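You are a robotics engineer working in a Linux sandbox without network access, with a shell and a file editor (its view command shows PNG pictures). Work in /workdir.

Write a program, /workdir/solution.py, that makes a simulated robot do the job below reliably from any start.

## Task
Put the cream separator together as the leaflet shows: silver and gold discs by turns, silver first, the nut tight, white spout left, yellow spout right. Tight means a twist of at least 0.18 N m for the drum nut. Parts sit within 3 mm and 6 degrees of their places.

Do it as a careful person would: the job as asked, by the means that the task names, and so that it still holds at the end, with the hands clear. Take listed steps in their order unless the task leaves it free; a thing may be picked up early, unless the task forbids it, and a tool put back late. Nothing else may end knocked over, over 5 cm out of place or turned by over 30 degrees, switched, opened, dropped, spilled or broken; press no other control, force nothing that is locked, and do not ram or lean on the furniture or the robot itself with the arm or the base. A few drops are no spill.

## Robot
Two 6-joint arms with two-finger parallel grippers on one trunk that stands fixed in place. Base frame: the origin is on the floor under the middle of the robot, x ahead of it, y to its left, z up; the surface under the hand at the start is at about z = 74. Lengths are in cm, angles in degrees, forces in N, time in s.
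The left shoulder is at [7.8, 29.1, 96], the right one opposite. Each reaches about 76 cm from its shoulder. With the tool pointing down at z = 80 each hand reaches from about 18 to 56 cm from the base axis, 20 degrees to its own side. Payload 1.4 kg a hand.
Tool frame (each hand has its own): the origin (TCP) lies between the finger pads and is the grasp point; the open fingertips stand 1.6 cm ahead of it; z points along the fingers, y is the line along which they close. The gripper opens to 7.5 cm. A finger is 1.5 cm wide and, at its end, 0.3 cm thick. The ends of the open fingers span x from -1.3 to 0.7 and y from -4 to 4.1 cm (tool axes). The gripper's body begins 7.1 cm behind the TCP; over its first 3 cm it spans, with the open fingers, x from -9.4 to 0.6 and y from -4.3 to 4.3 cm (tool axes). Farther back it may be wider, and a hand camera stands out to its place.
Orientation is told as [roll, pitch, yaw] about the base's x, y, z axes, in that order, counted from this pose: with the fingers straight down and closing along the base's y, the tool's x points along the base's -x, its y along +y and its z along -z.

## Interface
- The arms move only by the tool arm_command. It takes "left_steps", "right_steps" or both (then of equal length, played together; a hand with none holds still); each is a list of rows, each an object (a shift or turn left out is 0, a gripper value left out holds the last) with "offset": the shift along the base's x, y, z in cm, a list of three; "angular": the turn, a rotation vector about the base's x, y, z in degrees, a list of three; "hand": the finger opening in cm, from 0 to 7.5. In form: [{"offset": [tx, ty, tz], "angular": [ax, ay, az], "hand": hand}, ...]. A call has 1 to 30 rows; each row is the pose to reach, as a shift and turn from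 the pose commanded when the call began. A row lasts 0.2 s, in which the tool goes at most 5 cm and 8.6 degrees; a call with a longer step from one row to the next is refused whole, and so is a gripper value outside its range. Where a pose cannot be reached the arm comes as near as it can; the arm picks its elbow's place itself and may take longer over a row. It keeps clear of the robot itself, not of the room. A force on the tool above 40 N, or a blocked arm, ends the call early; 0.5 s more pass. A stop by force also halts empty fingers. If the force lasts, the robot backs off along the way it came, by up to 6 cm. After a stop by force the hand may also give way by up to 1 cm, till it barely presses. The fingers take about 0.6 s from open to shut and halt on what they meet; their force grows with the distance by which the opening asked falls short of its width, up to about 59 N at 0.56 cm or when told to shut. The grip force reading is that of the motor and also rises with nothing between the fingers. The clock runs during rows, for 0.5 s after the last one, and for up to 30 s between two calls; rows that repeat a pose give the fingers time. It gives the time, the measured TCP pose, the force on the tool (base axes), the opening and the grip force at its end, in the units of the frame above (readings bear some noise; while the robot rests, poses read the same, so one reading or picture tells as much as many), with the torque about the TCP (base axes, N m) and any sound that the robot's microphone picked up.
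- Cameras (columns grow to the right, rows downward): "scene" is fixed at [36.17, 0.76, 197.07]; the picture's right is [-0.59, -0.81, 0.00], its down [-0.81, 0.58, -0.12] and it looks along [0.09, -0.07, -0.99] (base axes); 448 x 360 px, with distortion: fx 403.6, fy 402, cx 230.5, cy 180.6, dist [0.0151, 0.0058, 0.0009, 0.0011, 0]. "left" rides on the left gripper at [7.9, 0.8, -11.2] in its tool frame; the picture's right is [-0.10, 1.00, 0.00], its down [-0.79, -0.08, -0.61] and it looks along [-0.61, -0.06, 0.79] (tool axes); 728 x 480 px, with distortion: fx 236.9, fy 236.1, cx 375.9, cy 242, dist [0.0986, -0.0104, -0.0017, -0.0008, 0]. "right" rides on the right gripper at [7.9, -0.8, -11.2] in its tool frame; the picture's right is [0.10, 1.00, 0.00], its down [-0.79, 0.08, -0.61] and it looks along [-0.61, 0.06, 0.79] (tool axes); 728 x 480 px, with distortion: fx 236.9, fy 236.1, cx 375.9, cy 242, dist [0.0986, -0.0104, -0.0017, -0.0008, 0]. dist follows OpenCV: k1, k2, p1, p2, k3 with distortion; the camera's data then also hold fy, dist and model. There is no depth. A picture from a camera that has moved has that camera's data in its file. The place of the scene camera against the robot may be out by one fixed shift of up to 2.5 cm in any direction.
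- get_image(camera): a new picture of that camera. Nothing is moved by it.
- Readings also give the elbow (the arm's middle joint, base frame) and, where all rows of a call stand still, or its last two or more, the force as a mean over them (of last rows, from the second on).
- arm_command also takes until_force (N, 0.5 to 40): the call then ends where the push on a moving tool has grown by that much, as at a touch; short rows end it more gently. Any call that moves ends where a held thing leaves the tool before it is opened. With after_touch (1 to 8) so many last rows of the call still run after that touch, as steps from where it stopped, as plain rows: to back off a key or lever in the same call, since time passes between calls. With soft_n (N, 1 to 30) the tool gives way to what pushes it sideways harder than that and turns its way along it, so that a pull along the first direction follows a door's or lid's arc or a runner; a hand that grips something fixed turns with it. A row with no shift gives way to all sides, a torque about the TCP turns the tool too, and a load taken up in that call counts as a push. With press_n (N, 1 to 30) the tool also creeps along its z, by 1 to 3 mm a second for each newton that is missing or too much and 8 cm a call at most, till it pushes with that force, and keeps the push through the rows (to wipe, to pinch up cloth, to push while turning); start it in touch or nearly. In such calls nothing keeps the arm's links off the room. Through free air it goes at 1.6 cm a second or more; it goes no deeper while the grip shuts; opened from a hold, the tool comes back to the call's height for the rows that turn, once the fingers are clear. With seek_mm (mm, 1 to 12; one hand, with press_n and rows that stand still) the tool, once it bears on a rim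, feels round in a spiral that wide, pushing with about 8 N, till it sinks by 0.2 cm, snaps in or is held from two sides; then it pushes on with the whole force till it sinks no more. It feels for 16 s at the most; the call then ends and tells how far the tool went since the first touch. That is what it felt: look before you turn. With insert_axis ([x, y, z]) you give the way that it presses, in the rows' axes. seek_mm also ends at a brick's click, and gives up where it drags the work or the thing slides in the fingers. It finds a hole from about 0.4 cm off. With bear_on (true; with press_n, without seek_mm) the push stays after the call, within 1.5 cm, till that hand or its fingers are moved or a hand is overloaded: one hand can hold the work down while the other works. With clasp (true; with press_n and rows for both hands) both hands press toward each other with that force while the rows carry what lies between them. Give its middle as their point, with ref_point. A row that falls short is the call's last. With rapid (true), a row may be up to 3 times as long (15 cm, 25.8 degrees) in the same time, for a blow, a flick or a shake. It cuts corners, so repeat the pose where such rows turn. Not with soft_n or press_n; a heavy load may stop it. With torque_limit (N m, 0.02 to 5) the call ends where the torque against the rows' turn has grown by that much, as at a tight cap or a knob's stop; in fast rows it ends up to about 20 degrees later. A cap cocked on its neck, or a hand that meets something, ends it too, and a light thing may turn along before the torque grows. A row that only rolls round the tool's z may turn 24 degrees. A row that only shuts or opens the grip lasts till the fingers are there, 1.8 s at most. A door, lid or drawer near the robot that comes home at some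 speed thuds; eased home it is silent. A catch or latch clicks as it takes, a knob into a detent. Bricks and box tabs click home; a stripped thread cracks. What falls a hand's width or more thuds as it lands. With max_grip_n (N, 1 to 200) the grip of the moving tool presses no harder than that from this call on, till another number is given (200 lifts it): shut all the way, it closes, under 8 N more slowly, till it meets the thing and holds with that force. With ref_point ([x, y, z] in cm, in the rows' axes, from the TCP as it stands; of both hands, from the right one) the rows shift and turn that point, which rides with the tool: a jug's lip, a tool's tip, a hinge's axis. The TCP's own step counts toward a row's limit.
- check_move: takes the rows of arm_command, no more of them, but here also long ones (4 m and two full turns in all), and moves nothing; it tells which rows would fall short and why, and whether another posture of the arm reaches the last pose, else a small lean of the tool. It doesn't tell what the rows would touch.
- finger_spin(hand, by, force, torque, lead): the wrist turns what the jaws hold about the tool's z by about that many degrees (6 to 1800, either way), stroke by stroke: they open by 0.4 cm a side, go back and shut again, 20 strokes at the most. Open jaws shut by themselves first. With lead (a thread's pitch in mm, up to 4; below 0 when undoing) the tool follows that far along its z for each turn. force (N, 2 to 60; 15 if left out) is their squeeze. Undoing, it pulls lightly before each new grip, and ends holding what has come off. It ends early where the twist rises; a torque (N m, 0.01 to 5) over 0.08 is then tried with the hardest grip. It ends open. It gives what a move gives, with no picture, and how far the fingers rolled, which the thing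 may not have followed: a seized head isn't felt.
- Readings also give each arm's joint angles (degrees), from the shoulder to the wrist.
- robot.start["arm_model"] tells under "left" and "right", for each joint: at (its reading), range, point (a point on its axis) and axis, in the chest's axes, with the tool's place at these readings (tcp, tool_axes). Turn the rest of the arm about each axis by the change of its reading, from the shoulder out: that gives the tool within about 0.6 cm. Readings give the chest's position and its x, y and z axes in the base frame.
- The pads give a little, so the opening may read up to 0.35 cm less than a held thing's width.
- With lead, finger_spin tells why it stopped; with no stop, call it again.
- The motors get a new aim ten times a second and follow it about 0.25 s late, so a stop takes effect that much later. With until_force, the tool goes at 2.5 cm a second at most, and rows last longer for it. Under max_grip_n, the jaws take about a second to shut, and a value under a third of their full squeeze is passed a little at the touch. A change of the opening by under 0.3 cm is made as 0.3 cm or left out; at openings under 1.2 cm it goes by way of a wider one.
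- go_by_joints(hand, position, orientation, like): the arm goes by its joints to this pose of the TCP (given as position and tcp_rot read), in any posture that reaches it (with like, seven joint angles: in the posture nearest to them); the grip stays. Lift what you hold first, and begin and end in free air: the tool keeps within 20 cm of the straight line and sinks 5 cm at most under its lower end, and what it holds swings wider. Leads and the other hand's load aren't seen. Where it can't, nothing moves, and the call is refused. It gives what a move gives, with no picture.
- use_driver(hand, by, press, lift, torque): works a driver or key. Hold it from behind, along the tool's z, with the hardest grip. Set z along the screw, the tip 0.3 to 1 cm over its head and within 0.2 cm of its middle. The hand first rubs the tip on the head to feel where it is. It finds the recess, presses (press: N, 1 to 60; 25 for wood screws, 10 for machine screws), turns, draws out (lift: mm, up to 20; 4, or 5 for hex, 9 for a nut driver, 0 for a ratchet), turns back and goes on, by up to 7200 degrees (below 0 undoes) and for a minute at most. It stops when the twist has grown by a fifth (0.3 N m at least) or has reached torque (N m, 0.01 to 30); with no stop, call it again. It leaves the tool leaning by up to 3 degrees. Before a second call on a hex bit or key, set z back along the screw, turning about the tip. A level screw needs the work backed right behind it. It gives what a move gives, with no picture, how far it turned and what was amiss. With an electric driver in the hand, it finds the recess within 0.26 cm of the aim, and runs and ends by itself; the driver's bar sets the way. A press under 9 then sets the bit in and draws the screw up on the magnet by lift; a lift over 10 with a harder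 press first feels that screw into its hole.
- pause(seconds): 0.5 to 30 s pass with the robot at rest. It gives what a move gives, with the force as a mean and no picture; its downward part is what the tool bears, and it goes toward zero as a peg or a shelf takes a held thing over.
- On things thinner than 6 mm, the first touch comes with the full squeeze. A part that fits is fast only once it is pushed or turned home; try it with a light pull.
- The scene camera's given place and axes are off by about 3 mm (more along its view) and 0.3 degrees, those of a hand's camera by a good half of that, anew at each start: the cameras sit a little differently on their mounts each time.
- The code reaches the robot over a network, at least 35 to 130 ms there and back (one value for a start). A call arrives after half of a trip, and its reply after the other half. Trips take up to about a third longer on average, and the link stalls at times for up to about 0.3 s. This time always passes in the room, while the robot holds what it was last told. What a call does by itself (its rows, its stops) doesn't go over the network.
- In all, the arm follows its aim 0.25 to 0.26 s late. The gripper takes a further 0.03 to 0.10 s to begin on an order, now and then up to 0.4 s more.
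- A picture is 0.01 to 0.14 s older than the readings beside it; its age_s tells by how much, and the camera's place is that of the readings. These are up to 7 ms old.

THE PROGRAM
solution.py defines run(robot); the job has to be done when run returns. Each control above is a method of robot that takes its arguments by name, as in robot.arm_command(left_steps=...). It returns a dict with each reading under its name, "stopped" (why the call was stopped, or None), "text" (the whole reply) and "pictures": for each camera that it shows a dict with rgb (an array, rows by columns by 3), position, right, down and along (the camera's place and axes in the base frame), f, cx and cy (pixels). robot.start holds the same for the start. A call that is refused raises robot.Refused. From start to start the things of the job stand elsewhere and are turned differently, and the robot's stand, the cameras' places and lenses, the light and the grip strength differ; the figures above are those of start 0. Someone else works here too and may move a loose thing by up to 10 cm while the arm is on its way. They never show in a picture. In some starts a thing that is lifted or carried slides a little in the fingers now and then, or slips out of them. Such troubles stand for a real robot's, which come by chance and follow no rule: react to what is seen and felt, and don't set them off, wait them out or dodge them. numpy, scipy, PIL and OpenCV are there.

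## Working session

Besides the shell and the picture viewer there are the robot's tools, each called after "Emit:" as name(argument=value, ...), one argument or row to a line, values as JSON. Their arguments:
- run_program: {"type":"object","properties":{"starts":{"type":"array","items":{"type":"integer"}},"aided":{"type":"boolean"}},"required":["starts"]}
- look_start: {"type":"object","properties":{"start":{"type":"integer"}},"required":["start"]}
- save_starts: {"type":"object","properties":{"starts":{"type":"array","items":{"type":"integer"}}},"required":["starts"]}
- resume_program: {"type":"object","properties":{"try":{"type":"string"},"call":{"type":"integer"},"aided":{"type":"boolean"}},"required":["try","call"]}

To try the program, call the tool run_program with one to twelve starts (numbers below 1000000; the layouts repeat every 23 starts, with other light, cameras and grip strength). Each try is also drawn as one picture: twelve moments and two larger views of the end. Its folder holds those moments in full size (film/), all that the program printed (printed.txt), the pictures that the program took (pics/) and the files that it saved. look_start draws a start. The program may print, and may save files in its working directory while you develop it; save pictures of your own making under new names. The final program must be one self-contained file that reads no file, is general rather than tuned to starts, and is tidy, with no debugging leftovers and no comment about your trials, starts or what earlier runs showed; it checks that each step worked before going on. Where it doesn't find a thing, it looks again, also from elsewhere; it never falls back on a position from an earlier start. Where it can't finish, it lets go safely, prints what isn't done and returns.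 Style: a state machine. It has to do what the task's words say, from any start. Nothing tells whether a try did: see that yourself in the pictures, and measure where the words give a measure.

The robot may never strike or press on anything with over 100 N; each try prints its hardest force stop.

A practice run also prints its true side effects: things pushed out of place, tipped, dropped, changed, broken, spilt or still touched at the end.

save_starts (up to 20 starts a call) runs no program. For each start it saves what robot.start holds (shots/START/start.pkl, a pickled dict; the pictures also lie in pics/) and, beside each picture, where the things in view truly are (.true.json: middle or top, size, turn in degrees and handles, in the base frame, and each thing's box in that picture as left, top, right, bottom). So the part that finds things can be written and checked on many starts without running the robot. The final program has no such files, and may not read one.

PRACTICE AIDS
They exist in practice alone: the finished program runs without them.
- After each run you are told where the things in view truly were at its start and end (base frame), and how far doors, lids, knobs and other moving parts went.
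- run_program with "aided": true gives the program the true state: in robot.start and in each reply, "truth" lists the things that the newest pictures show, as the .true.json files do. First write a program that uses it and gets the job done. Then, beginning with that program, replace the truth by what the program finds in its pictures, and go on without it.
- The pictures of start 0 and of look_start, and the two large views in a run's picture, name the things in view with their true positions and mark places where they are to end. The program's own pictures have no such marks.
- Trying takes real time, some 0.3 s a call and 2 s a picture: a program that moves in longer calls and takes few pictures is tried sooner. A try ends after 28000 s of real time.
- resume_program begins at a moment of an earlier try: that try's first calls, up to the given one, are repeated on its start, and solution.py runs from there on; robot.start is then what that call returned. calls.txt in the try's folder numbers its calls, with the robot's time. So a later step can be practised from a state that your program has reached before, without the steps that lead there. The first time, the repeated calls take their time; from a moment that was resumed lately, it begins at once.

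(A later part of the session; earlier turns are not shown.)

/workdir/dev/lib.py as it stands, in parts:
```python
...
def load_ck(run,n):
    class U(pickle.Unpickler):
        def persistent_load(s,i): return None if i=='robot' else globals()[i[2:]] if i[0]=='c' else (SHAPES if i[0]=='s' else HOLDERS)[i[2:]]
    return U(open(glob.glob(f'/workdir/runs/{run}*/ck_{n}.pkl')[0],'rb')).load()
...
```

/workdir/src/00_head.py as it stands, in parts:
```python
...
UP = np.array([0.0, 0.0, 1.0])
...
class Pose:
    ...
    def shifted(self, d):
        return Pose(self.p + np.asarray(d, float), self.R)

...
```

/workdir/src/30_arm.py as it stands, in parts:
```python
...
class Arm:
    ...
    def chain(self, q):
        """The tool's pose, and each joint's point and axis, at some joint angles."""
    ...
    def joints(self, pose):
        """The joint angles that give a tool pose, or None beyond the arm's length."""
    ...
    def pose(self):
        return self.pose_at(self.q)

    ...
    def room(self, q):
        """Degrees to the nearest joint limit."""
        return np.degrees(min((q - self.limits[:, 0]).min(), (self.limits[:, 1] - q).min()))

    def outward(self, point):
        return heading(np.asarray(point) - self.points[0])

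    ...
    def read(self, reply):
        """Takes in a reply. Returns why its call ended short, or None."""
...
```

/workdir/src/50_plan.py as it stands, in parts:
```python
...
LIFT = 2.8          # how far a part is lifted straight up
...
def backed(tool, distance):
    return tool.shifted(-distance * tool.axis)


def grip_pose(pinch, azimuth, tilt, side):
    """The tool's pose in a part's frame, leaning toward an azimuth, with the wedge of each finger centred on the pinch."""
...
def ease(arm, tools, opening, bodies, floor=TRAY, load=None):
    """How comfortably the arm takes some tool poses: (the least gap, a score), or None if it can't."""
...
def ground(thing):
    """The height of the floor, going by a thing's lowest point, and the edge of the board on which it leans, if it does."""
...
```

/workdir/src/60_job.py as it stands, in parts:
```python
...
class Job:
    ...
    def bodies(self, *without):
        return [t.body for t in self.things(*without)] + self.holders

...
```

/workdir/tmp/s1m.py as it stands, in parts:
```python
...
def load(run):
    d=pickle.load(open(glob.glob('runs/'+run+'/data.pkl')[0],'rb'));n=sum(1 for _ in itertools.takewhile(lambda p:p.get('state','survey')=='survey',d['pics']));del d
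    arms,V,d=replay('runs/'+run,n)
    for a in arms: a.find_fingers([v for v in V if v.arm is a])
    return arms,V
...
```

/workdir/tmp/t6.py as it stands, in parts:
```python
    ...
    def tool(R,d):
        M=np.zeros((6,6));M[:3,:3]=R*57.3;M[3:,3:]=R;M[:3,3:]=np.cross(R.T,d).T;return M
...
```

```bash
cd /workdir; cat dev/rec.py; cat dev/lib.py; cat tmp/g1.py; cat tmp/g2.py; cat tmp/b2.py; ls runs | tail -20
```

```text
import pickle, time, os, sys, glob, traceback, types
np.set_printoptions(suppress=True, linewidth=200, precision=2)
LOG=open('log.txt','w')
def note(*a,level=0):
    s=' '.join('%.2f'%x if isinstance(x,float) else str(x) for x in a)
    LOG.write('%d %s\n'%(len(REC.log)+REC.base,s));LOG.flush()
    if level==0: print(s)
class Rec:
    """dev only: records calls and pictures"""
    def __init__(s, robot):
        s.r=robot; s.start=robot.start; s.Refused=robot.Refused; s.log=[]; s.pics=[]; s.last=robot.start; s.base=0
    def __getattr__(s, name):
        def f(**k):
            r=getattr(s.r,name)(**k)
            if 'left_position' in r: s.last=r
            s.log.append((name,k,{a:b for a,b in r.items() if a!='pictures'}))
            if name=='get_image': s.pics.append(dict(cam=k['camera'],pic=r['pictures'][k['camera']],truth=r.get('truth'),call=len(s.log)+s.base,read={a:b for a,b in s.last.items() if a not in('pictures','truth')}))
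            return r
        return f
    def save(s, **more):
        pickle.dump(dict(log=s.log,pics=s.pics,start=s.start,**more),open('data.pkl','wb'))
class Pk(pickle.Pickler):
    def persistent_id(s,o):
        if o is REC: return 'robot'
        if isinstance(o,type) and o.__name__ in CLASSES: return 'c:'+o.__name__
        if isinstance(o,Shape):
            for k,v in SHAPES.items():
                if v is o: return 's:'+k
            for k,v in HOLDERS.items():
                if v is o: return 'h:'+k
class Upk(pickle.Unpickler):
    def persistent_load(s,i):
        return REC if i=='robot' else globals()[i[2:]] if i[0]=='c' else (SHAPES if i[0]=='s' else HOLDERS)[i[2:]]
CLASSES=('Job','Arm','Thing','Pose','View','Floor','Fit','Trace','Sighting','Step','Pinch')
_look=Arm.look
def look(self):
    v=_look(self);p=REC.pics[-1];p.update(pose=(v.pose.p,v.pose.R),tool=(self.pose.p,self.pose.R),opening=self.opening,state=JOB.state.__name__,n=len(JOB.stack),
        things=[(t.kind,t.pose.p,t.pose.R) for t in JOB.things()],held=self.load and (self.load.kind,self.hold.p,self.hold.R));v.index=len(REC.pics)-1
    return v
Arm.look=look
_fit=Fit.__init__
def fitinit(self,view,group,*a,**k):
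    _fit(self,view,group,*a,**k)
    if hasattr(view,'index') and JOB.state.__name__!='survey': REC.pics[view.index].setdefault('fits',[]).append((round(self.match,2),np.vstack([t.pixels for t in self.traces]).astype(np.float32)))
Fit.__init__=fitinit
_send=Arm.send
LAG=[]
def send(self,path,*a,**k):
    r=_send(self,path,*a,**k)
    if self.load and not r and JOB.state.__name__ in('carry','line_up'):
        tool,pts,ax=self.chain(self.q);LAG.append((self.load.kind,np.cross(ax,(tool*self.hold)(self.load.shape.middle)-pts)[:,2]/100/STIFFNESS,self.sent-self.q))
    return r
Arm.send=send
RESUME=None;STOP=None;HOOK=None
def run(robot):
    global REC,JOB
    REC=Rec(robot)
    if RESUME:
        f=glob.glob('/workdir/runs/%s*/ck_%d.pkl'%RESUME)[0];JOB=Upk(open(f,'rb')).load();REC.base=RESUME[1]
    else: JOB=Job(REC)
    job=JOB
    if HOOK: HOOK(job)
    _set=Job.__setattr__
    def setter(self,k,v):
        _set(self,k,v)
        if k=='state' and v:
            n=len(REC.log)+REC.base;Pk(open('ck_%d.pkl'%n,'wb')).dump(self);note('STATE',v.__name__,len(self.stack),'pic',len(REC.pics),level=1)
            if STOP and STOP(self): _set(self,k,None)
    Job.__setattr__=setter
    try: job.run()
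    except Exception: print(traceback.format_exc()[-900:])
    REC.save(lag=LAG);print('calls',len(REC.log),'pics',len(REC.pics),'cpu %.0f'%time.process_time())
import pickle,json,sys,glob,time,os
for f in sorted(glob.glob('/workdir/src/*.py')): exec(compile(open(f).read(),f,'exec'))
np.set_printoptions(suppress=True,linewidth=200,precision=2)
NAMES={'cream separator stand':'stand','drum foot':'foot','silver cone disc':'silver','gold cone disc':'gold','blue neck disc':'neck','drum hood':'hood','white milk spout':'white','yellow cream spout':'yellow','float chamber':'chamber'}
def conv(t):
    k=NAMES[t['name']];p=np.array(t['centre'],float);p[2]=t['foot_top_z'][0];y=t['yaw']
    if k=='white': y+=180
    if k=='stand': y+=90
    if k in('white','yellow'): p-=3.85*level(y)
    if k=='stand': p-=3.0*level(y)
    return [k,Pose(p,spin(y)),t]
def truth(s):
    T={}
    for c in ['scene','left','right']:
        for t in json.load(open(f'/workdir/shots/{s}/pics/000_{c}.true.json'))['things']: T[tuple(t['centre'])]=t
    return [conv(t) for t in T.values()]
def loadviews(run):
    d=pickle.load(open(run+'/data.pkl','rb'));V=[]
    for p in d['pics']:
        h=p['cam'];v=View(p['pic'],h if h!='scene' else None,p['read'].get(h+'_grip_width'));v.hand=h;v.read=p['read'];v.given=v.pose;V.append(v)
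    return V,d
def aimed(v,X,rad,S,traces=(),gam=0.7):
    C=v.pose.p;d=np.array(X)-C;D=np.linalg.norm(d);z=d/D
    x=unit(np.cross(z,UP));y=np.cross(z,x)
    g=(np.arange(S)-S/2+.5)/(S/2)*rad/D;a,b=np.meshgrid(g,g)
    m=v.project(C+z+a[...,None]*x+b[...,None]*y).astype(np.float32)
    im=cv2.remap(v.rgb[:,:,::-1].copy(),m,None,cv2.INTER_CUBIC);im=(255*(im/255.)**gam).astype(np.uint8)
    for P in traces:
        c=(P-C)@np.array([x,y,z]).T;uv=c[:,:2]/c[:,2:]*D/rad*S/2+S/2-.5
        for u in uv: cv2.circle(im,(int(u[0]*8),int(u[1]*8)),7,(255,0,255),-1,cv2.LINE_AA,3)
    return im
def sheet(ims,cols=4,name='/workdir/tmp/a.png'):
    ims=list(ims);cols=min(cols,len(ims))
    while len(ims)%cols: ims.append(ims[0]*0)
    cv2.imwrite(name,np.vstack([np.hstack(ims[i:i+cols]) for i in range(0,len(ims),cols)]))
def label(im,t): cv2.putText(im,str(t),(4,16),0,0.5,(0,255,0),2);return im
def replay(run,n=None):
    d=pickle.load(open(run+'/data.pkl','rb'))
    class R: start=d['start']
    arms={h:Arm(R,h) for h in('left','right')};V=[]
    for p in d['pics'][:n]:
        if p['cam']=='scene': V.append(View(p['pic']));continue
        a=arms[p['cam']];R.get_image=staticmethod(lambda camera:{'pictures':{camera:p['pic']}});a.opening=p['read'][a.hand+'_grip_width'];a.q=a.joints(a.read_pose(p['read']));V.append(a.look());V[-1].read=p['read'];V[-1].truth=p['truth']
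    return list(arms.values()),V,d
_src=open('/workdir/src/40_survey.py').read()
_c=_src[_src.index('def calibrate'):_src.index('def refit')].replace('def calibrate','def anchored').replace("            add(columns_of[thing], np.eye(6)","""            if hasattr(thing,'true'):
                off[:2]=(thing.pose.p-thing.true.p)[:2];firm[:2]=.06**-2
                if thing.kind not in('gold','silver','hood','stand','foot'): firm[:3]=[10,10,1]
            elif thing.kind in('bowl','plug'): firm[2]=1
            add(columns_of[thing], np.eye(6)""")
exec(_c)
def attach(T,G):
    for t in T:
        g=min([g for g in G if g[0]==t.kind],key=lambda g:np.linalg.norm(g[1].p-t.pose.p),default=None)
        if g and np.linalg.norm(g[1].p-t.pose.p)<3 and angle_between(UP,t.pose.axis)<3: t.true=g[1]
def geofit(items,shape,fixed=(),blur=1.,free=0.):
    # items (view,pose,hiders); ties equal coordinates; per-item free shift with sd `free`
    pr=shape.profile;idx={};M=np.array([[idx.setdefault(('r',r),len(idx)),idx.setdefault(('z',z),len(idx))] for r,z,w in pr]);keys=list(idx);n=len(keys)
    H=np.diag([1e8 if k[1]==0 or k in fixed else 100. for k in keys]);g=np.zeros(n);ms=[]
    for v,P,hd in items:
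        t=Trace(v,shape,P,2.5*blur+.5,hd)
        if len(t.weights)<15: continue
        ms.append(t.hits()/t.weights.sum())
        G=np.zeros((len(t.weights),n));i0=np.floor(t.places).astype(int);u=t.places-i0;i1=(i0+1)%len(M)
        rad=unit(P.inverse()(t.points)*[1,1,0])@P.R.T;jr=(rad*t.slope).sum(1);jz=t.slope@P.axis;ar=np.arange(len(u))
        for ii,ww in((i0,1-u),(i1,u)): np.add.at(G,(ar,M[ii,0]),ww*jr);np.add.at(G,(ar,M[ii,1]),ww*jz)
        m,w=t.pull(np.zeros(len(u)),blur);w=w/np.maximum(t.weights,.05)*(t.weights>0)/blur**2;J=np.c_[G,t.slope];A=J.T@(J*w[:,None]);b=J.T@(w*m)
        K=A[:n,n:]@np.linalg.inv(A[n:,n:]+np.eye(3)/max(free,1e-4)**2);H+=A[:n,:n]-K@A[n:,:n];g+=b[:n]-K@b[n:]
    x=np.linalg.solve(H,g);pr=pr.copy();pr[:,:2]+=x[M];return Shape(pr,shape.colour),np.mean(ms)
def evidence(items,shape,px=45,pad=.5,zmin=-.7):
    r=np.arange(0.2,shape.radius+pad,1/px);z=np.arange(shape.height+pad,zmin,-1/px);r,z=np.meshgrid(r,z)
    acc=np.zeros(r.shape);cnt=np.zeros(r.shape)+3
    for v,P,*_ in items:
        gx,gy=(cv2.Sobel(v.tone,cv2.CV_32F,*d,scale=1.5/8) for d in((1,0),(0,1)))
        T=np.dstack([(gx*gx).sum(2),(gx*gy).sum(2),(gy*gy).sum(2)])/((v.tone[...,0]+.3)**2)[...,None]
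        wv=(15/np.linalg.norm(v.pose.p-P.p))**2
        for a in np.random.rand()+np.arange(0,6.28,.2):
            c,s=np.cos(a),np.sin(a);X=P(np.dstack([r*c,r*s,z])[::3,::3]);uv=v.project(X)
            t=v.project(X+P.R@[-.02*s,.02*c,0])-uv;t/=np.linalg.norm(t,axis=2,keepdims=True)+1e-9
            ok=v.sees(uv)
            if ok.mean()<.8: continue
            big=lambda m:cv2.warpAffine(m.astype(np.float32),np.array([[3,0,0],[0,3,0.]]),r.shape[::-1],borderMode=cv2.BORDER_REPLICATE)
            uv=big(uv);t=big(t);S=v.lookup(T,uv)
            gn=S[...,0]*t[...,1]**2-2*S[...,1]*t[...,0]*t[...,1]+S[...,2]*t[...,0]**2
            e=np.minimum(np.sqrt(np.maximum(2*gn-S[...,0]-S[...,2],0)),.25);ok=big(ok)
            acc+=wv*e*ok;cnt+=wv*ok
    e=(acc/cnt).astype(np.float32);e=e-0.7*cv2.GaussianBlur(e,(0,0),px/5);im=cv2.cvtColor((255*np.clip(e/e.max(),0,1)**.8).astype(np.uint8),cv2.COLOR_GRAY2BGR)
    f=lambda a,b:(int(round((a-.2)*px)),int(round((shape.height+pad-b)*px)))
    for a in np.arange(1,shape.radius+pad):
        for b in np.arange(0,shape.height+pad): cv2.circle(im,f(a,b),1,(0,200,0),-1)
    for a,b,w in shape.profile: cv2.circle(im,f(a,b),2,(255,0,255) if w else (255,128,0),-1)
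    return im
def padcat(ims):
    H=max(i.shape[0] for i in ims);return np.hstack([np.pad(i,((H-i.shape[0],0),(0,4),(0,0)),constant_values=60) for i in ims])
def rows(R,name='/workdir/tmp/a.png'):
    W=max(r.shape[1] for r in R);cv2.imwrite(name,np.vstack([np.pad(r,((0,0),(0,W-r.shape[1]),(0,0))) for r in R]))
def strip(V):
    for v in V:
        v.__dict__.pop('grain',None)
NAMES.update({'drum nut':'nut','red float':'float','milk tank':'bowl','milk stopper':'plug'})
def tthings(T):
    T=T['things'] if isinstance(T,dict) else T
    return [t for t in T or [] if t['name'] in NAMES]
def tbase(t,axis=UP):
    k=NAMES[t['name']];y=t['yaw']+{'white':180,'stand':90}.get(k,0);R=turn_onto(UP,axis)@spin(y)
    c=np.array(t['centre'],float)
    if t['tilt']==0: c[2]=(c[2]+np.mean(t['foot_top_z'])*2)/3
    return k,Pose(c-R@[{'white':3.85,'yellow':3.85,'stand':3.0}.get(k,0),0,t['size'][2]/2],R)
def closeups(*a): return list(stream(*a))
def stream(runs,states=None):
    for r in runs:
      for f in sorted(glob.glob(f'/workdir/runs/{r}*/data.pkl')):
        d=pickle.load(open(f,'rb'))
        for i,p in enumerate(d['pics']):
            if 'pose' not in p or p['state']=='survey' or (states and p['state'] not in states): continue
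            v=View(p['pic'],p['cam'],p['opening']);v.pose=Pose(*p['pose']);v.p=p;v.name=f.split('/')[3][:3]+f.split('/')[3][9:]+':%d'%i;yield v
def load_ck(run,n):
    class U(pickle.Unpickler):
        def persistent_load(s,i): return None if i=='robot' else globals()[i[2:]] if i[0]=='c' else (SHAPES if i[0]=='s' else HOLDERS)[i[2:]]
    return U(open(glob.glob(f'/workdir/runs/{run}*/ck_{n}.pkl')[0],'rb')).load()
def note(*a,level=0): print(*['%.2f'%x if isinstance(x,float) else x for x in a])
exec(open('/workdir/dev/lib.py').read())
j=load_ck('042_start26',576);t=[t for t in j.loose if t.kind=='nut'][0];arm=j.left
print(t.pose.p,t.pose.axis,ground(t)[0],ground(t)[1][0][1].p)
floor,board=ground(t);bodies=j.bodies(t)+board+[t.body]
for pinch in (t.pinch,t.pinch._replace(opening=4.0,tip=0.6)):
  print(pinch)
  for tilt in range(-25,60,5):
    row=[]
    for lean in range(-80,81,10):
        grip=grip_pose(pinch,arm.outward(t.pose.p)+lean-t.pose.yaw,tilt,1);tool=t.pose*grip
        f=ease(arm,[tool.shifted(LIFT*UP),tool,backed(tool,3),backed(tool,6)],pinch.opening,bodies,floor)
        g=ease(arm,[tool.shifted(LIFT*UP),tool,backed(tool,3)],pinch.opening,bodies,floor)
        row.append('%5.2f'%f[0] if f else '(%3.1f)'%g[0] if g else '  .  ')
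    print('%3d'%tilt,*row)
exec(open('/workdir/dev/lib.py').read())
j=load_ck('042_start26',576);t=[t for t in j.loose if t.kind=='nut'][0];t.failures=[]
t0=time.time();print(j.choose().__name__,time.time()-t0)
arm,thing,grip=j.plan;print(arm.hand,j.step,angle_between(-UP,grip.axis),(thing.pose*grip).R)
print(plan_setting(arm,j.step,grip.inverse(),j.axis,j.bodies(t)))
exec(open('/workdir/dev/lib.py').read())
for f in sorted(sum([glob.glob('runs/%s*/data.pkl'%r) for r in sys.argv[1:]],[])):
    d=pickle.load(open(f,'rb'));print(f);last=None
    for p in d['pics']:
        if p.get('n',0)<16: continue
        T={NAMES[t['name']]:t for t in tthings(p['truth'])}
        s=' '.join('%s %s'%(k,T[k]['centre'][:2]) for k in('stand','foot','white','yellow','chamber','float','bowl','plug') if k in T and (abs(T[k]['centre'][2])>79.8))
        if s!=last: print(p['call'],p['state'],p['held'] and p['held'][0],s)
        last=s
039_start13
040_start13
041_start15
041_start24
041_start3
041_start4
041_start6
041_start7
042_start26
042_start27
042_start29
042_start30
042_start36
042_start38
043_start12
043_start14
043_start16
043_start20
043_start49
043_start9
```

```bash
cd /workdir; export OMP_NUM_THREADS=1 OPENBLAS_NUM_THREADS=1; python tmp/b2.py 043_start9 043_start14 043_start16 043_start20 043_start49 | grep -E "^runs|plug" | cut -c1-260; cat tmp/p1.py; for s in 9 14; do grep -A40 "pick plug" runs/043_start$s/log.txt | cut -c1-170; done
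```

```text
runs/043_start14/data.pkl
runs/043_start16/data.pkl
885 centre plug stand [37.3, -5.3] foot [34.3, -5.3] white [34.3, -1.6] yellow [34.1, -9.4] chamber [34.1, -5.6]
runs/043_start20/data.pkl
875 centre plug stand [37.1, -8.8] foot [34.1, -9.0] white [34.0, -5.1] yellow [34.2, -12.9] chamber [33.9, -9.2] float [33.9, -9.0]
runs/043_start49/data.pkl
987 centre plug stand [40.2, -9.8] foot [37.2, -9.7] white [37.2, -5.9] yellow [37.1, -13.6] chamber [36.9, -9.8]
runs/043_start9/data.pkl
855 centre plug stand [37.0, -10.0] foot [34.0, -10.0] white [34.0, -6.2] yellow [33.8, -13.9] chamber [33.8, -10.1]
857 centre plug stand [37.0, -10.0] foot [34.0, -10.0] white [33.9, -6.3] yellow [33.8, -14.0] chamber [33.7, -10.3]
exec(open('/workdir/dev/lib.py').read())
ims=[]
for v in stream(sys.argv[1:]):
    p=v.p
    if p['held'] and p['held'][0]=='plug' and len(ims)<12:
        F=p['fits'][:5];k=int(np.argmax([f[0]+.02*(i==0) for i,f in enumerate(F)]));px=F[k][1]
        c=v.project((Pose(*p['tool'])*Pose(*p['held'][1:]))(UP*5))
        x0,y0=int(c[0])-40,max(int(px[:,1].min())-25,0)
        im=cv2.resize((255*(v.rgb[y0:y0+190,x0:x0+80,::-1]/255.)**.6).astype(np.uint8),None,fx=2.8,fy=2.8,interpolation=cv2.INTER_CUBIC)
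        for u in (px-[x0,y0]+.5)*2.8-.5: cv2.circle(im,(int(u[0]*8),int(u[1]*8)),7,(255,0,255),-1,cv2.LINE_AA,3)
        ims.append(label(im,v.name[3:]+' '+p['state'][:4]));print(v.name,[float(f[0]) for f in F],'tilt %.0f'%angle_between(-UP,p['tool'][1][:,2]))
sheet(ims,6)
827 pick plug right [ 34.22 -40.03  74.83] tilt 35.00 
831   seen plug [ 1.04 -0.3  -0.34] m 0.62 lean 0.8
833   seen plug [ 0.01 -0.07  0.19] m 0.63 lean 3.0
834   at grip [-0.08  0.01 -0.09] None
835   width 2.26
838   held m 0.81 w 108 shown 0.76
838   in hand [ 0.69  0.1  -0.58] [-0.47  4.29  0.11] o 2.26
838 STATE carry 19 pic 178
841 STATE line_up 19 pic 178
842   held m 0.77 w 106 shown 0.75
842   in hand [-0.1  -0.02  0.05] [ 0.11 -0.98 -0.1 ] o 2.26
842   stack [ 0.    0.12 -0.01] lean 0.7 m 0.73 w 403 [0.05 0.05 0.01]
842   lined [-0.28  0.03 -0.26] lean 1.05
843 STATE lower 19 pic 179
844   low 26.85 [-0.16 -0.14 26.77] [1.5 1.3 1.7]
845   low 26.41 [-0.11 -0.04 26.38] [-0.2  0.4  1.5]
846   low 25.96 [ 0.16  0.05 26.12] [1.6 0.9 0. ]
847   low 25.51 [ 0.19  0.14 25.76] [0.7 1.  1.3]
848   low 25.06 [ 0.13  0.11 25.29] [-0.1  1.4  0.9]
849   low 24.62 [ 0.11  0.09 24.82] [1.  1.1 0.6]
850   low 24.17 [ 0.08  0.09 24.3 ] [1.2 1.3 1. ]
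850   felt 0.25
850 STATE centre 19 pic 179
851   held m 0.77 w 72 shown 0.51
851   in hand [-0.07 -0.01  0.02] [-0.   -0.51 -0.03] o 2.26
851   stack [-0.22  0.2   0.05] lean 0.7 m 0.75 w 394 [0.04 0.04 0.01]
851 lowered plug [0.23 0.21 0.21] proud 0.22 lean 0.8 [1.2 1.3 1. ]
853   held m 0.77 w 70 shown 0.50
853   in hand [-0.   -0.   -0.01] [-0.02 -0.17  0.  ] o 2.26
853   stack [-0.02  0.03 -0.01] lean 0.4 m 0.69 w 393 [0.05 0.05 0.01]
853 lowered plug [0.22 0.19 0.23] proud 0.24 lean 0.7 [-1.1 -0.1 -1.6]
855   held m 0.76 w 72 shown 0.51
855   in hand [-0.04 -0.    0.02] [ 0.06 -0.21 -0.03] o 2.26
855   stack [-0.22  0.13  0.02] lean 0.5 m 0.75 w 394 [0.04 0.04 0.01]
855 lowered plug [0.26 0.23 0.25] proud 0.27 lean 0.7 [1.5 1.1 0.1]
857   held m 0.76 w 72 shown 0.51
857   in hand [ 0.03 -0.   -0.02] [-0.    0.15 -0.  ] o 2.26
857   stack [-0.26 -0.26  0.04] lean 0.6 m 0.48 w 391 [0.05 0.05 0.01]
857 lowered plug [0.19 0.14 0.33] proud 0.36 lean 1.9 [ 0.2  0.8 -1.3]
857 STATE let_go 19 pic 183
860 STATE check 20 pic 183
822 pick plug right [ 35.42 -29.75  74.95] tilt 35.00 
826   seen plug [ 0.13  0.1  -0.09] m 0.66 lean 0.1
828   seen plug [-0.4   0.02  0.09] m 0.67 lean 1.1
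829   at grip [ 0.01 -0.05 -0.01] None
830   width 2.30
833   held m 0.85 w 103 shown 0.74
833   in hand [-0.15  0.02  0.08] [ 0.01 -1.36  0.03] o 2.30
833 STATE carry 19 pic 175
836 STATE line_up 19 pic 175
837   held m 0.66 w 104 shown 0.74
837   in hand [ 0.24  0.01 -0.14] [-0.05  1.62 -0.03] o 2.30
837   stack [-0.2   0.1  -0.02] lean 0.6 m 0.82 w 375 [0.05 0.05 0.01]
837   lined [-0.51 -0.35 -0.26] lean 2.48
840   held m 0.82 w 104 shown 0.74
840   in hand [-0.26  0.    0.19] [ 0.   -1.63  0.04] o 2.30
840   stack [-0.28  0.15 -0.02] lean 0.6 m 0.80 w 374 [0.05 0.06 0.01]
840   lined [ 0.27  0.24 -0.04] lean 1.66
842   held m 0.72 w 106 shown 0.75
842   in hand [-0.01 -0.    0.01] [ 0.08  0.11 -0.07] o 2.30
842   stack [-0.18  0.13 -0.02] lean 0.6 m 0.80 w 372 [0.05 0.06 0.01]
842   lined [-0.09  0.08 -0.11] lean 0.39
844 STATE lower 19 pic 178
845   low 26.85 [-0.17 -0.14 26.81] [-0.3  0.9  1.1]
846   low 26.41 [-0.1  -0.13 26.43] [0.8 0.6 1.2]
847   low 25.96 [ 0.03  0.01 25.99] [1.1 0.8 0.9]
848   low 25.51 [ 0.04 -0.02 25.51] [0.  0.9 0.8]
849   low 25.06 [ 0.03 -0.1  25.07] [0.3 1.7 0.8]
850   low 24.62 [ 0.   -0.06 24.61] [-0.1  0.9  0.9]
851   low 24.17 [ 0.01 -0.03 24.14] [1.3 0.7 1.1]
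851   felt 0.09
851 STATE centre 19 pic 178
852   held m 0.73 w 69 shown 0.49
852   in hand [-0.04 -0.    0.04] [-0.01 -0.14  0.07] o 2.30
852   stack [-0.27  0.19  0.03] lean 0.6 m 0.85 w 392 [0.04 0.04 0.01]
852 lowered plug [ 0.11 -0.02  0.03] proud 0.03 lean 0.1 [1.3 0.7 1.1]
852 STATE let_go 19 pic 179
855 STATE check 20 pic 179
856   stack [-0.19  0.05 -0.01] lean 0.5 m 0.82 w 410 [0.06 0.06 0.02]
856 placed plug [ 0.06 -0.05  0.08] lean 0.8 off 0.0 m 0.71 w 83
858   stack [-0.26  0.3  -0.04] lean 0.5 m 0.81 w 366 [0.07 0.05 0.02]
858 placed plug [ 0.05 -0.11 -0.01] lean 0.3 off 0.0 m 0.75 w 89
```

```bash
cd /workdir; export OMP_NUM_THREADS=1 OPENBLAS_NUM_THREADS=1; grep -n "bowl" runs/043_start12/log.txt | cut -c1-200 | head -20; ls runs/043_start12/ck_* | sort -t_ -k3 -n | tail -12; cat > tmp/g3.py <<'E'
exec(open('/workdir/dev/lib.py').read())
j=load_ck(sys.argv[1],int(sys.argv[2]));t=[t for t in j.loose if t.kind=='bowl'][0];arm=j.right
print(arm.points,np.degrees(arm.limits),arm.home_tool.p,arm.wrist)
print(t.pose.p,t.pose.axis,ground(t)[0],[b[1].p for b in ground(t)[1]],j.state.__name__,len(j.stack))
floor,board=ground(t);bodies=j.bodies(t)+board+[t.body]
pinch=t.pinch
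for side in (-1,1):
  print(side)
  for tilt in range(40,106,5):
    row=[]
    for lean in range(-60,61,10):
        grip=grip_pose(pinch,arm.outward(t.pose.p)+lean-t.pose.yaw,tilt,side);tool=t.pose*grip
        f=ease(arm,[tool.shifted(LIFT*UP),tool,backed(tool,3),backed(tool,6)],pinch.opening,bodies,floor)
        q=arm.joints(tool)
        row.append('%5.2f'%f[0] if f else '(%3.0f)'%arm.room(q) if q is not None else '  .  ')
    print('%3d'%tilt,*row)
E
python tmp/g3.py 043_start12 $(ls runs/043_start12/ck_* | sed 's/.*ck_//;s/.pkl//' | sort -n | sed -n 60p)
```

```text
1:51 found 20 [('chamber', [69.6, -28.2, 74.5], 1), ('yellow', [51.3, -29.8, 74.8], 0), ('stand', [51.0, -4.8, 74.0], 1), ('float', [40.1, -27.5, 74.9], 1), ('neck', [32.9, 25.0, 74.9], 14), ('gold', 
697:787 refound bowl [ 73.9  -51.08  74.4 ] [0.13 0.01 0.99] from [ 73.88 -51.15  74.48]
702:801 refound bowl [ 73.86 -51.13  74.42] [0.13 0.   0.99] from [ 73.89 -51.13  74.51]
707:815 refound bowl [ 73.76 -51.07  74.5 ] [0.14 0.01 0.99] from [ 73.85 -51.1   74.47]
712:829 refound bowl [ 73.81 -51.09  74.52] [0.14 0.01 0.99] from [ 73.92 -51.01  74.47]
717:843 refound bowl [ 73.73 -51.15  74.54] [0.13 0.   0.99] from [ 73.9  -51.06  74.51]
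722:857 refound bowl [ 73.73 -51.13  74.57] [0.14 0.01 0.99] from [ 73.89 -51.08  74.48]
727:871 refound bowl [ 73.81 -51.07  74.58] [0.13 0.   0.99] from [ 73.88 -51.1   74.49]
runs/043_start12/ck_807.pkl
runs/043_start12/ck_819.pkl
runs/043_start12/ck_821.pkl
runs/043_start12/ck_833.pkl
runs/043_start12/ck_835.pkl
runs/043_start12/ck_847.pkl
runs/043_start12/ck_849.pkl
runs/043_start12/ck_861.pkl
runs/043_start12/ck_863.pkl
runs/043_start12/ck_875.pkl
runs/043_start12/ck_877.pkl
runs/043_start12/ck_878.pkl
[[  6.   -30.02  91.9 ]
 [  7.52 -28.72  95.99]
 [ 11.08 -25.68 121.97]
 [ 30.02  -9.51 125.97]
 [ 33.06  -6.92 118.59]
 [ 30.1   -9.49 115.04]] [[-143.  168.]
 [ -83.  113.]
 [  46.  170.]
 [ -85.   85.]
 [  14.  166.]
 [-114.  114.]] [ 25.83  -9.56 101.89] [ 30.06  -9.48 118.56]
[ 73.88 -51.15  74.48] [0.13 0.   0.99] 73.74479991327341 [array([ 58.7 , -51.59,  73.74])] pick 10
-1
 40   .     .     .     .     .     .     .     .     .     .     .     .     .  
 45   .     .     .     .     .     .     .     .     .     .     .     .     .  
 50   .     .     .     .     .     .     .     .     .     .     .     .     .  
 55   .     .     .     .     .     .     .     .     .     .     .     .     .  
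 60   .     .     .     .     .     .     .     .     .     .     .     .     .  
 65   .     .     .   (-24)   .     .     .     .     .     .     .     .     .  
 70   .     .   (-16) (-12) (-17)   .     .     .     .     .     .     .     .  
 75   .     .   (-14) (-12) (-18)   .     .     .     .     .     .     .     .  
 80   .     .     .     .     .     .     .     .     .     .     .     .     .  
 85   .     .     .     .     .     .     .     .     .     .     .     .     .  
 90   .     .     .     .     .     .     .     .     .     .     .     .     .  
 95 ( -9) (  2) -3.00 (  5) (  2) (  3) (  7) -2.72 -2.91 -2.31 ( -4)   .     .  
100 (-12) (  7) (  7) (  7) (  7) (  9) ( 12) -4.40 -4.54 -4.78   .     .     .  
105   .   (  3) (  3) (  4) (  5) (  7) ( 11) -6.43 -6.58   .     .     .     .  
1
 40   .     .     .     .     .     .     .     .     .     .     .     .     .  
 45   .     .     .     .     .     .     .     .     .     .     .     .     .  
 50   .     .     .     .     .     .     .     .     .     .     .     .     .  
 55   .     .     .     .     .     .     .     .     .     .     .     .     .  
 60   .     .     .     .     .     .     .     .     .     .     .     .     .  
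 65   .     .     .     .     .     .     .     .     .     .     .     .     .  
 70   .     .     .     .     .     .     .     .   (-20) (-14) (-19)   .     .  
 75   .     .     .     .     .     .     .     .   (-22) (-14) (-15)   .     .  
 80   .     .     .     .     .     .     .     .     .     .     .     .     .  
 85   .     .     .     .     .     .     .     .     .     .     .     .     .  
 90   .     .     .     .     .     .     .     .     .     .     .     .     .  
 95   .     .   (-19) -4.10 -3.53 ( 11) (  6) (  4) (  5) (  9) -2.71 (  4) ( -9)
100   .     .     .   ( -9) -5.92 -5.45 ( 12) (  9) (  9) ( 10) -4.36 -4.44 ( -0)
105   .     .     .     .   -7.84 ( 16) ( 11) (  8) (  7) (  7) (  8) (  9) ( -8)
```

```bash
cd /workdir; export OMP_NUM_THREADS=1 OPENBLAS_NUM_THREADS=1; cat > tmp/g4.py <<'E'
exec(open('/workdir/dev/lib.py').read())
j=load_ck('043_start12',787);t=[t for t in j.loose if t.kind=='bowl'][0];arm=j.right
d=pickle.load(open('runs/043_start12/data.pkl','rb'));print(d['start']['arm_model']['right']['range'])
for q3 in (10,20,30,46,60,84,120,170):
    q=arm.home.copy();q[2]=np.radians(q3);P=arm.chain(q)[1];print(q3,np.linalg.norm(P[3]-P[1]))
for tilt in (60,70,75):
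    grip=grip_pose(t.pinch,arm.outward(t.pose.p)-30-t.pose.yaw,tilt,-1);tool=t.pose*grip
    q=arm.joints(tool);print(tilt,tool.p,q is not None and np.degrees(q))
print([(x.kind,x.pose.p) for x in j.loose],[s.p for s in j.spots])
E
python tmp/g4.py; grep -rn "44" old/src*/30_arm.py | head; ls runs/043_start12/ runs/043_start12/film
```

```text
old/src7/30_arm.py:7:MARGINS = np.radians([[5, 5], [5, 5], [44, 5], [3, 3], [12, 12], [4, 4]])
old/src8/30_arm.py:7:MARGINS = np.radians([[5, 5], [5, 5], [44, 5], [3, 3], [12, 12], [4, 4]])
runs/043_start12/:
calls.txt
ck_112.pkl
ck_134.pkl
ck_153.pkl
ck_165.pkl
ck_167.pkl
ck_174.pkl
ck_182.pkl
ck_183.pkl
ck_186.pkl
ck_187.pkl
ck_198.pkl
ck_201.pkl
ck_203.pkl
ck_210.pkl
ck_213.pkl
ck_214.pkl
ck_225.pkl
ck_228.pkl
ck_230.pkl
ck_237.pkl
ck_240.pkl
ck_241.pkl
ck_252.pkl
ck_254.pkl
ck_256.pkl
ck_263.pkl
ck_266.pkl
ck_267.pkl
ck_278.pkl
ck_280.pkl
ck_284.pkl
ck_290.pkl
ck_293.pkl
ck_294.pkl
ck_305.pkl
ck_308.pkl
ck_310.pkl
ck_316.pkl
ck_319.pkl
ck_320.pkl
ck_331.pkl
ck_334.pkl
ck_336.pkl
ck_342.pkl
ck_345.pkl
ck_346.pkl
ck_357.pkl
ck_360.pkl
ck_362.pkl
ck_367.pkl
ck_370.pkl
ck_371.pkl
ck_382.pkl
ck_385.pkl
ck_387.pkl
ck_392.pkl
ck_395.pkl
ck_396.pkl
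ck_407.pkl
ck_409.pkl
ck_411.pkl
ck_416.pkl
ck_419.pkl
ck_420.pkl
ck_432.pkl
ck_434.pkl
ck_438.pkl
ck_448.pkl
ck_449.pkl
ck_452.pkl
ck_453.pkl
ck_464.pkl
ck_466.pkl
ck_470.pkl
ck_484.pkl
ck_485.pkl
ck_488.pkl
ck_489.pkl
ck_500.pkl
ck_503.pkl
ck_505.pkl
ck_508.pkl
ck_51.pkl
ck_511.pkl
ck_512.pkl
ck_519.pkl
ck_526.pkl
ck_533.pkl
ck_540.pkl
ck_547.pkl
ck_554.pkl
ck_561.pkl
ck_568.pkl
ck_575.pkl
ck_582.pkl
ck_590.pkl
ck_598.pkl
ck_605.pkl
ck_612.pkl
ck_619.pkl
ck_626.pkl
ck_633.pkl
ck_641.pkl
ck_648.pkl
ck_657.pkl
ck_668.pkl
ck_671.pkl
ck_673.pkl
ck_685.pkl
ck_686.pkl
ck_689.pkl
ck_692.pkl
ck_703.pkl
ck_705.pkl
ck_707.pkl
ck_715.pkl
ck_716.pkl
ck_719.pkl
ck_722.pkl
ck_733.pkl
ck_735.pkl
ck_737.pkl
ck_741.pkl
ck_744.pkl
ck_747.pkl
ck_748.pkl
ck_759.pkl
ck_762.pkl
ck_764.pkl
ck_772.pkl
ck_773.pkl
ck_776.pkl
ck_777.pkl
ck_779.pkl
ck_791.pkl
ck_793.pkl
ck_805.pkl
ck_807.pkl
ck_81.pkl
ck_819.pkl
ck_821.pkl
ck_833.pkl
ck_835.pkl
ck_847.pkl
ck_849.pkl
ck_861.pkl
ck_863.pkl
ck_875.pkl
ck_877.pkl
ck_878.pkl
data.pkl
film
film.png
log.txt
pics
printed.txt
solution.py

runs/043_start12/film:
00_0s.png
01_37s.png
02_121s.png
03_172s.png
04_245s.png
05_383s.png
06_530s.png
07_824s.png
08_973s.png
09_1145s.png
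10_1422s.png
11_1602s.pngTraceback (most recent call last):
  File "/workdir/tmp/g4.py", line 2, in <module>
    j=load_ck('043_start12',787);t=[t for t in j.loose if t.kind=='bowl'][0];arm=j.right
  File "<string>", line 120, in load_ck
IndexError: list index out of range
```

```bash
cd /workdir; export OMP_NUM_THREADS=1 OPENBLAS_NUM_THREADS=1; sed -i 's/,787)/,777)/' tmp/g4.py; python tmp/g4.py; sed -n 688,700p runs/043_start12/log.txt | cut -c1-200
```

```text
773 lowered float [-0.1   0.04  0.1 ] proud 0.15 lean 1.0 [1.3 1.4 0.9]
773 STATE let_go 17 pic 164
776 STATE check 18 pic 164
777   stack [-0.31  0.06  0.07] lean 0.8 m 0.67 w 409 [0.07 0.06 0.03]
777 placed float [-0.09  0.06  0.16] lean 0.6 off 0.0 m 0.77 w 96
777 STATE choose 18 pic 165
777 STATE recover 18 pic 165
779 STATE choose 18 pic 165
779 STATE search 18 pic 165
787 refound bowl [ 73.9  -51.08  74.4 ] [0.13 0.01 0.99] from [ 73.88 -51.15  74.48]
791 STATE choose 18 pic 171
791 STATE recover 18 pic 171
793 STATE choose 18 pic 171Traceback (most recent call last):
  File "/workdir/tmp/g4.py", line 2, in <module>
    j=load_ck('043_start12',777);t=[t for t in j.loose if t.kind=='bowl'][0];arm=j.right
                                   ~~~~~~~~~~~~~~~~~~~~~~~~~~~~~~~~~~~~~~^^^
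IndexError: list index out of range
```

View /workdir/runs/043_start12/film.png

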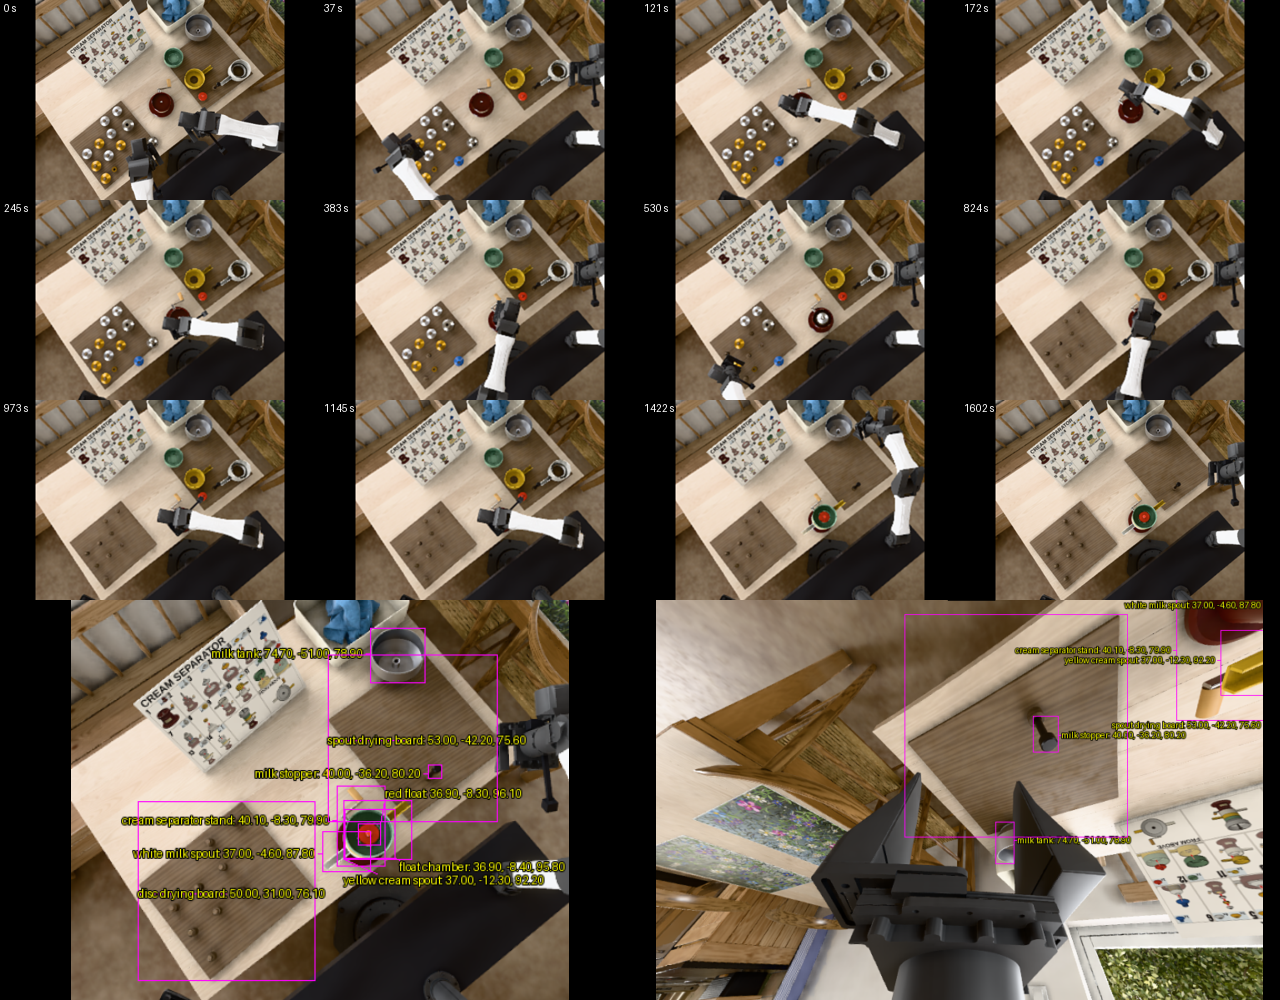

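```bash
cd /workdir; export OMP_NUM_THREADS=1 OPENBLAS_NUM_THREADS=1; sed -i 's/,777)/,776)/' tmp/g4.py; python tmp/g4.py; cat > tmp/g5.py <<'E'
exec(open('/workdir/dev/lib.py').read())
for s in range(23):
    T={}
    for f in glob.glob(f'/workdir/shots/{s}/pics/000_*.true.json'):
        for t in json.load(open(f))['things']: T[tuple(t['centre'])]=t
    print(s,[(t['name'][:12],t['centre'][:2],round(np.hypot(t['centre'][0]-6,abs(t['centre'][1])-30)),t['tilt']) for t in T.values() if np.hypot(t['centre'][0]-6,abs(t['centre'][1])-30)>60])
E
python tmp/g5.py
```

```text
[[-148.0, 173.0], [-88.0, 118.0], [0.0, 0.0], [2.0, 175.0], [-88.0, 88.0], [2.0, 178.0], [-118.0, 118.0]]
10 51.59319850428723
20 51.54525688172799
30 51.10522976526601
46 49.59513162431163
60 47.48094948254352
84 42.23400244288519
120 31.001298703300257
170 10.697482758871423
60 [ 69.83 -57.26  81.99] False
70 [ 70.71 -58.25  81.66] [-17.43  79.88  33.96   5.04 119.23   8.63]
75 [ 71.57 -59.23  81.43] [-17.74  82.09  34.25  -3.24 119.57   5.67]
[('bowl', array([ 73.88, -51.15,  74.48])), ('plug', array([ 39.68, -36.29,  74.91]))] [array([ 69.64, -28.18,  74.47]), array([ 51.29, -29.82,  74.76]), array([51.02, -4.83, 73.98]), array([ 39.18, -54.3 ,  75.01]), array([36.51, 12.53, 74.88]), array([52.66, 17.66, 74.69])]
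0 [('float chambe', [70.2, -30.7], 64, 0)]
1 [('float chambe', [72.9, -22.4], 67, 8)]
2 [('silver cone ', [63.9, 14.0], 60, 0), ('float chambe', [69.9, -32.1], 64, 0)]
3 [('silver cone ', [63.9, 13.5], 60, 0), ('float chambe', [73.6, -33.4], 68, 7)]
4 [('float chambe', [66.1, -35.2], 60, 0)]
5 [('float chambe', [66.7, -33.9], 61, 0)]
6 [('float chambe', [67.0, -29.5], 61, 0)]
7 [('float chambe', [69.1, -25.9], 63, 0)]
8 [('silver cone ', [64.6, 14.4], 61, 0), ('float chambe', [68.7, -30.7], 63, 0)]
9 []
10 []
11 [('silver cone ', [66.7, 18.0], 62, 0), ('float chambe', [69.0, -28.0], 63, 0)]
12 [('float chambe', [69.9, -28.0], 64, 0)]
13 [('float chambe', [71.7, -38.5], 66, 8)]
14 [('float chambe', [66.8, -28.0], 61, 0)]
15 [('float chambe', [73.4, -29.7], 67, 7)]
16 []
17 []
18 []
19 [('float chambe', [66.1, -28.4], 60, 0)]
20 []
21 [('float chambe', [68.4, -28.8], 62, 0)]
22 []
```

```bash
cd /workdir; export OMP_NUM_THREADS=1 OPENBLAS_NUM_THREADS=1; cp solution.py tmp/sol_keep.py; cat dev/mk.sh; cat dev/ed.py; dev/mk.sh '
def run(robot):
    global REC,JOB
    REC=Rec(robot);JOB=Job(REC);arm=JOB.right
    for q3 in (44,40,34,28,20):
        q=np.radians([-17,55,q3,5,110,8]);pose=arm.chain(q)[0];o=arm.chain(arm.sent)[0]
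        r=robot.check_move(right_steps=[dict(offset=(pose.p-o.p).tolist(),angular=np.degrees(turn_vector(pose.R@o.R.T)).tolist())])
        print(q3,pose.p,r["text"][:400])
    print(arm.follow([np.radians([-17,20,70,5,110,8]),np.radians([-17,55,50,5,110,8])],hold=2),np.degrees(arm.q))
    for q3 in (44,40,36,32,28,24,20):
        q=np.radians([-17,55,q3,5,110,8]);s=arm.follow([q],1.0,hold=2);print(q3,s,np.degrees(arm.q),REC.log[-1][2]["right_joint angles"],arm.force)
'
```

```text
#!/bin/bash
# mk.sh 'python lines'
cat /workdir/src/*.py /workdir/dev/rec.py > /workdir/solution.py; echo "$1" >> /workdir/solution.py; python3 -m py_compile /workdir/solution.py
def sub(path,*pairs):
    path='/workdir/src/'+path;s=open(path).read()
    for a,b in zip(pairs[::2],pairs[1::2]):
        assert s.count(a)==1,(s.count(a),a)
        s=s.replace(a,b)
    open(path,'w').write(s)
def between(path,a,b,new):
    path='/workdir/src/'+path;s=open(path).read();i=s.index(a);j=s.index(b,i+1) if b else len(s)
    open(path,'w').write(s[:i]+new+s[j:])
```

Emit:
run_program(
  starts=[12],
)

```text
start 12: the program ran to its end; ended at 21 s after 14 calls; force stops 0; side effects: none; picture: runs/044_start12/film.png
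truly, at the start (base frame, cm): cream separator stand middle [53.9, -6.2, 79.9], turned -118.0 degrees; drum foot middle [36.7, 12.4, 79.6], turned -151.0 degrees; silver cone disc middle [45.8, 36.5, 76.9], turned -86.0 degrees; gold cone disc middle [36.6, 44.7, 76.9], turned -86.0 degrees; silver cone disc middle [63.8, 18.3, 76.9], turned -86.0 degrees; gold cone disc middle [54.5, 37.1, 76.9], turned -86.0 degrees; silver cone disc middle [54.0, 45.8, 76.9], turned -86.0 degrees; gold cone disc middle [46.4, 27.9, 76.9], turned -86.0 degrees; silver cone disc middle [63.2, 27.3, 76.9], turned -86.0 degrees; gold cone disc middle [45.3, 45.2, 76.9], turned -86.0 degrees; silver cone disc middle [55.0, 28.4, 76.9], turned -86.0 degrees; blue neck disc middle [32.7, 24.9, 76.1], turned -171.0 degrees; drum hood middle [52.8, 17.6, 78.4], turned -86.0 degrees; white milk spout middle [39.5, -50.3, 77.6], turned -90.0 degrees; yellow cream spout middle [51.5, -33.5, 77.1], turned -90.0 degrees; float chamber middle [69.9, -28.0, 76.8], turned 174.0 degrees
truly, at the end (base frame, cm): cream separator stand middle [53.9, -6.2, 79.9], turned -118.0 degrees; drum foot middle [36.7, 12.4, 79.6], turned -151.0 degrees; silver cone disc middle [45.8, 36.5, 76.9], turned -86.0 degrees; gold cone disc middle [36.6, 44.7, 76.9], turned -86.0 degrees; silver cone disc middle [63.8, 18.3, 76.9], turned -86.0 degrees; gold cone disc middle [54.5, 37.1, 76.9], turned -86.0 degrees; silver cone disc middle [54.0, 45.8, 76.9], turned -86.0 degrees; gold cone disc middle [46.4, 27.9, 76.9], turned -86.0 degrees; silver cone disc middle [63.2, 27.3, 76.9], turned -86.0 degrees; gold cone disc middle [45.3, 45.2, 76.9], turned -86.0 degrees; silver cone disc middle [55.0, 28.4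, 76.9], turned -86.0 degrees; blue neck disc middle [32.7, 24.9, 76.1], turned -171.0 degrees; drum hood middle [52.8, 17.6, 78.4], turned -86.0 degrees; white milk spout middle [39.5, -50.3, 77.6], turned -90.0 degrees; yellow cream spout middle [51.5, -33.5, 77.1], turned -90.0 degrees; float chamber middle [69.9, -28.0, 76.8], turned 174.0 degrees
44 [ 71.69 -55.46 103.37] every row is in reach
40 [ 72.1  -55.58 106.65] every row is in reach
34 [ 72.3  -55.64 111.59] every row is in reach
28 [ 72.   -55.55 116.53] every row is in reach
20 [ 70.85 -55.2  123.01] every row is in reach
None [-16.96  55.15  49.63   5.21 109.85   8.37]
44 None [-17.05  54.93  42.83   4.81 110.22   7.97] [-17.1, 55.0, 0.0, 42.7, 4.8, 110.2, 8.0] [-3.2  1.4 -0.9]
40 None [-16.9   54.98  39.78   5.37 110.13   8.  ] [-17.0, 55.1, 0.0, 39.5, 5.5, 110.0, 8.0] [0.7 0.8 0. ]
36 None [-17.01  54.9   35.66   5.08 109.82   7.92] [-17.0, 55.0, 0.0, 35.5, 5.1, 109.8, 8.0] [1.  0.1 1.3]
32 None [-17.    55.35  30.9    4.75 110.13   7.99] [-17.0, 55.3, 0.0, 31.0, 4.7, 110.1, 8.0] [0.2 0.1 0.9]
28 None [-17.03  54.97  26.66   5.92 109.92   7.97] [-17.1, 55.0, 0.0, 26.6, 5.9, 109.9, 8.0] [-3.   0.4 -0.9]
24 None [-16.89  55.38  23.2    5.03 110.23   7.97] [-16.9, 55.4, 0.0, 23.3, 5.0, 110.2, 7.9] [-0.3  1.   0.8]
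20 None [-16.93  55.15  19.52   5.12 109.94   7.94] [-16.9, 55.5, 0.0, 18.8, 5.5, 110.0, 7.9] [-0.9  0.1 -0.8]
```

```bash
cd /workdir; export OMP_NUM_THREADS=1 OPENBLAS_NUM_THREADS=1; grep -n "MARGINS =" old/*/*.py old/*.py runs/0[0-3]*/solution.py 2>/dev/null | awk -F: '{print $3}' | uniq -c; dev/mk.sh '
def run(robot):
    global REC,JOB
    REC=Rec(robot);JOB=Job(REC);arm=JOB.right;rng=np.random.default_rng(0);bad=[];n=0
    for i in range(400):
        q=np.radians([rng.uniform(-30,30),rng.uniform(50,95),rng.uniform(18,48),rng.uniform(-60,85),rng.uniform(50,130),rng.uniform(-60,60)]);pose=arm.chain(q)[0];o=arm.chain(arm.sent)[0]
        if pose.p[2]<76 or pose.p[2]>95: continue
        r=robot.check_move(right_steps=[dict(offset=(pose.p-o.p).tolist(),angular=np.degrees(turn_vector(pose.R@o.R.T)).tolist())]);n+=1
        if "every row" not in r["text"]: bad.append((np.degrees(q).round(),r["text"][:150]))
    print(n,len(bad))
    for b in bad[:14]: print(*b)
'
```

```text
      3 MARGINS = np.radians([[5, 5], [5, 5], [20, 5], [3, 3], [12, 12], [4, 4]])
      2 MARGINS = np.radians([[5, 5], [5, 5], [44, 5], [3, 3], [12, 12], [4, 4]])
     43 MARGINS = np.radians([[5, 5], [5, 5], [20, 5], [3, 3], [12, 12], [4, 4]])
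```

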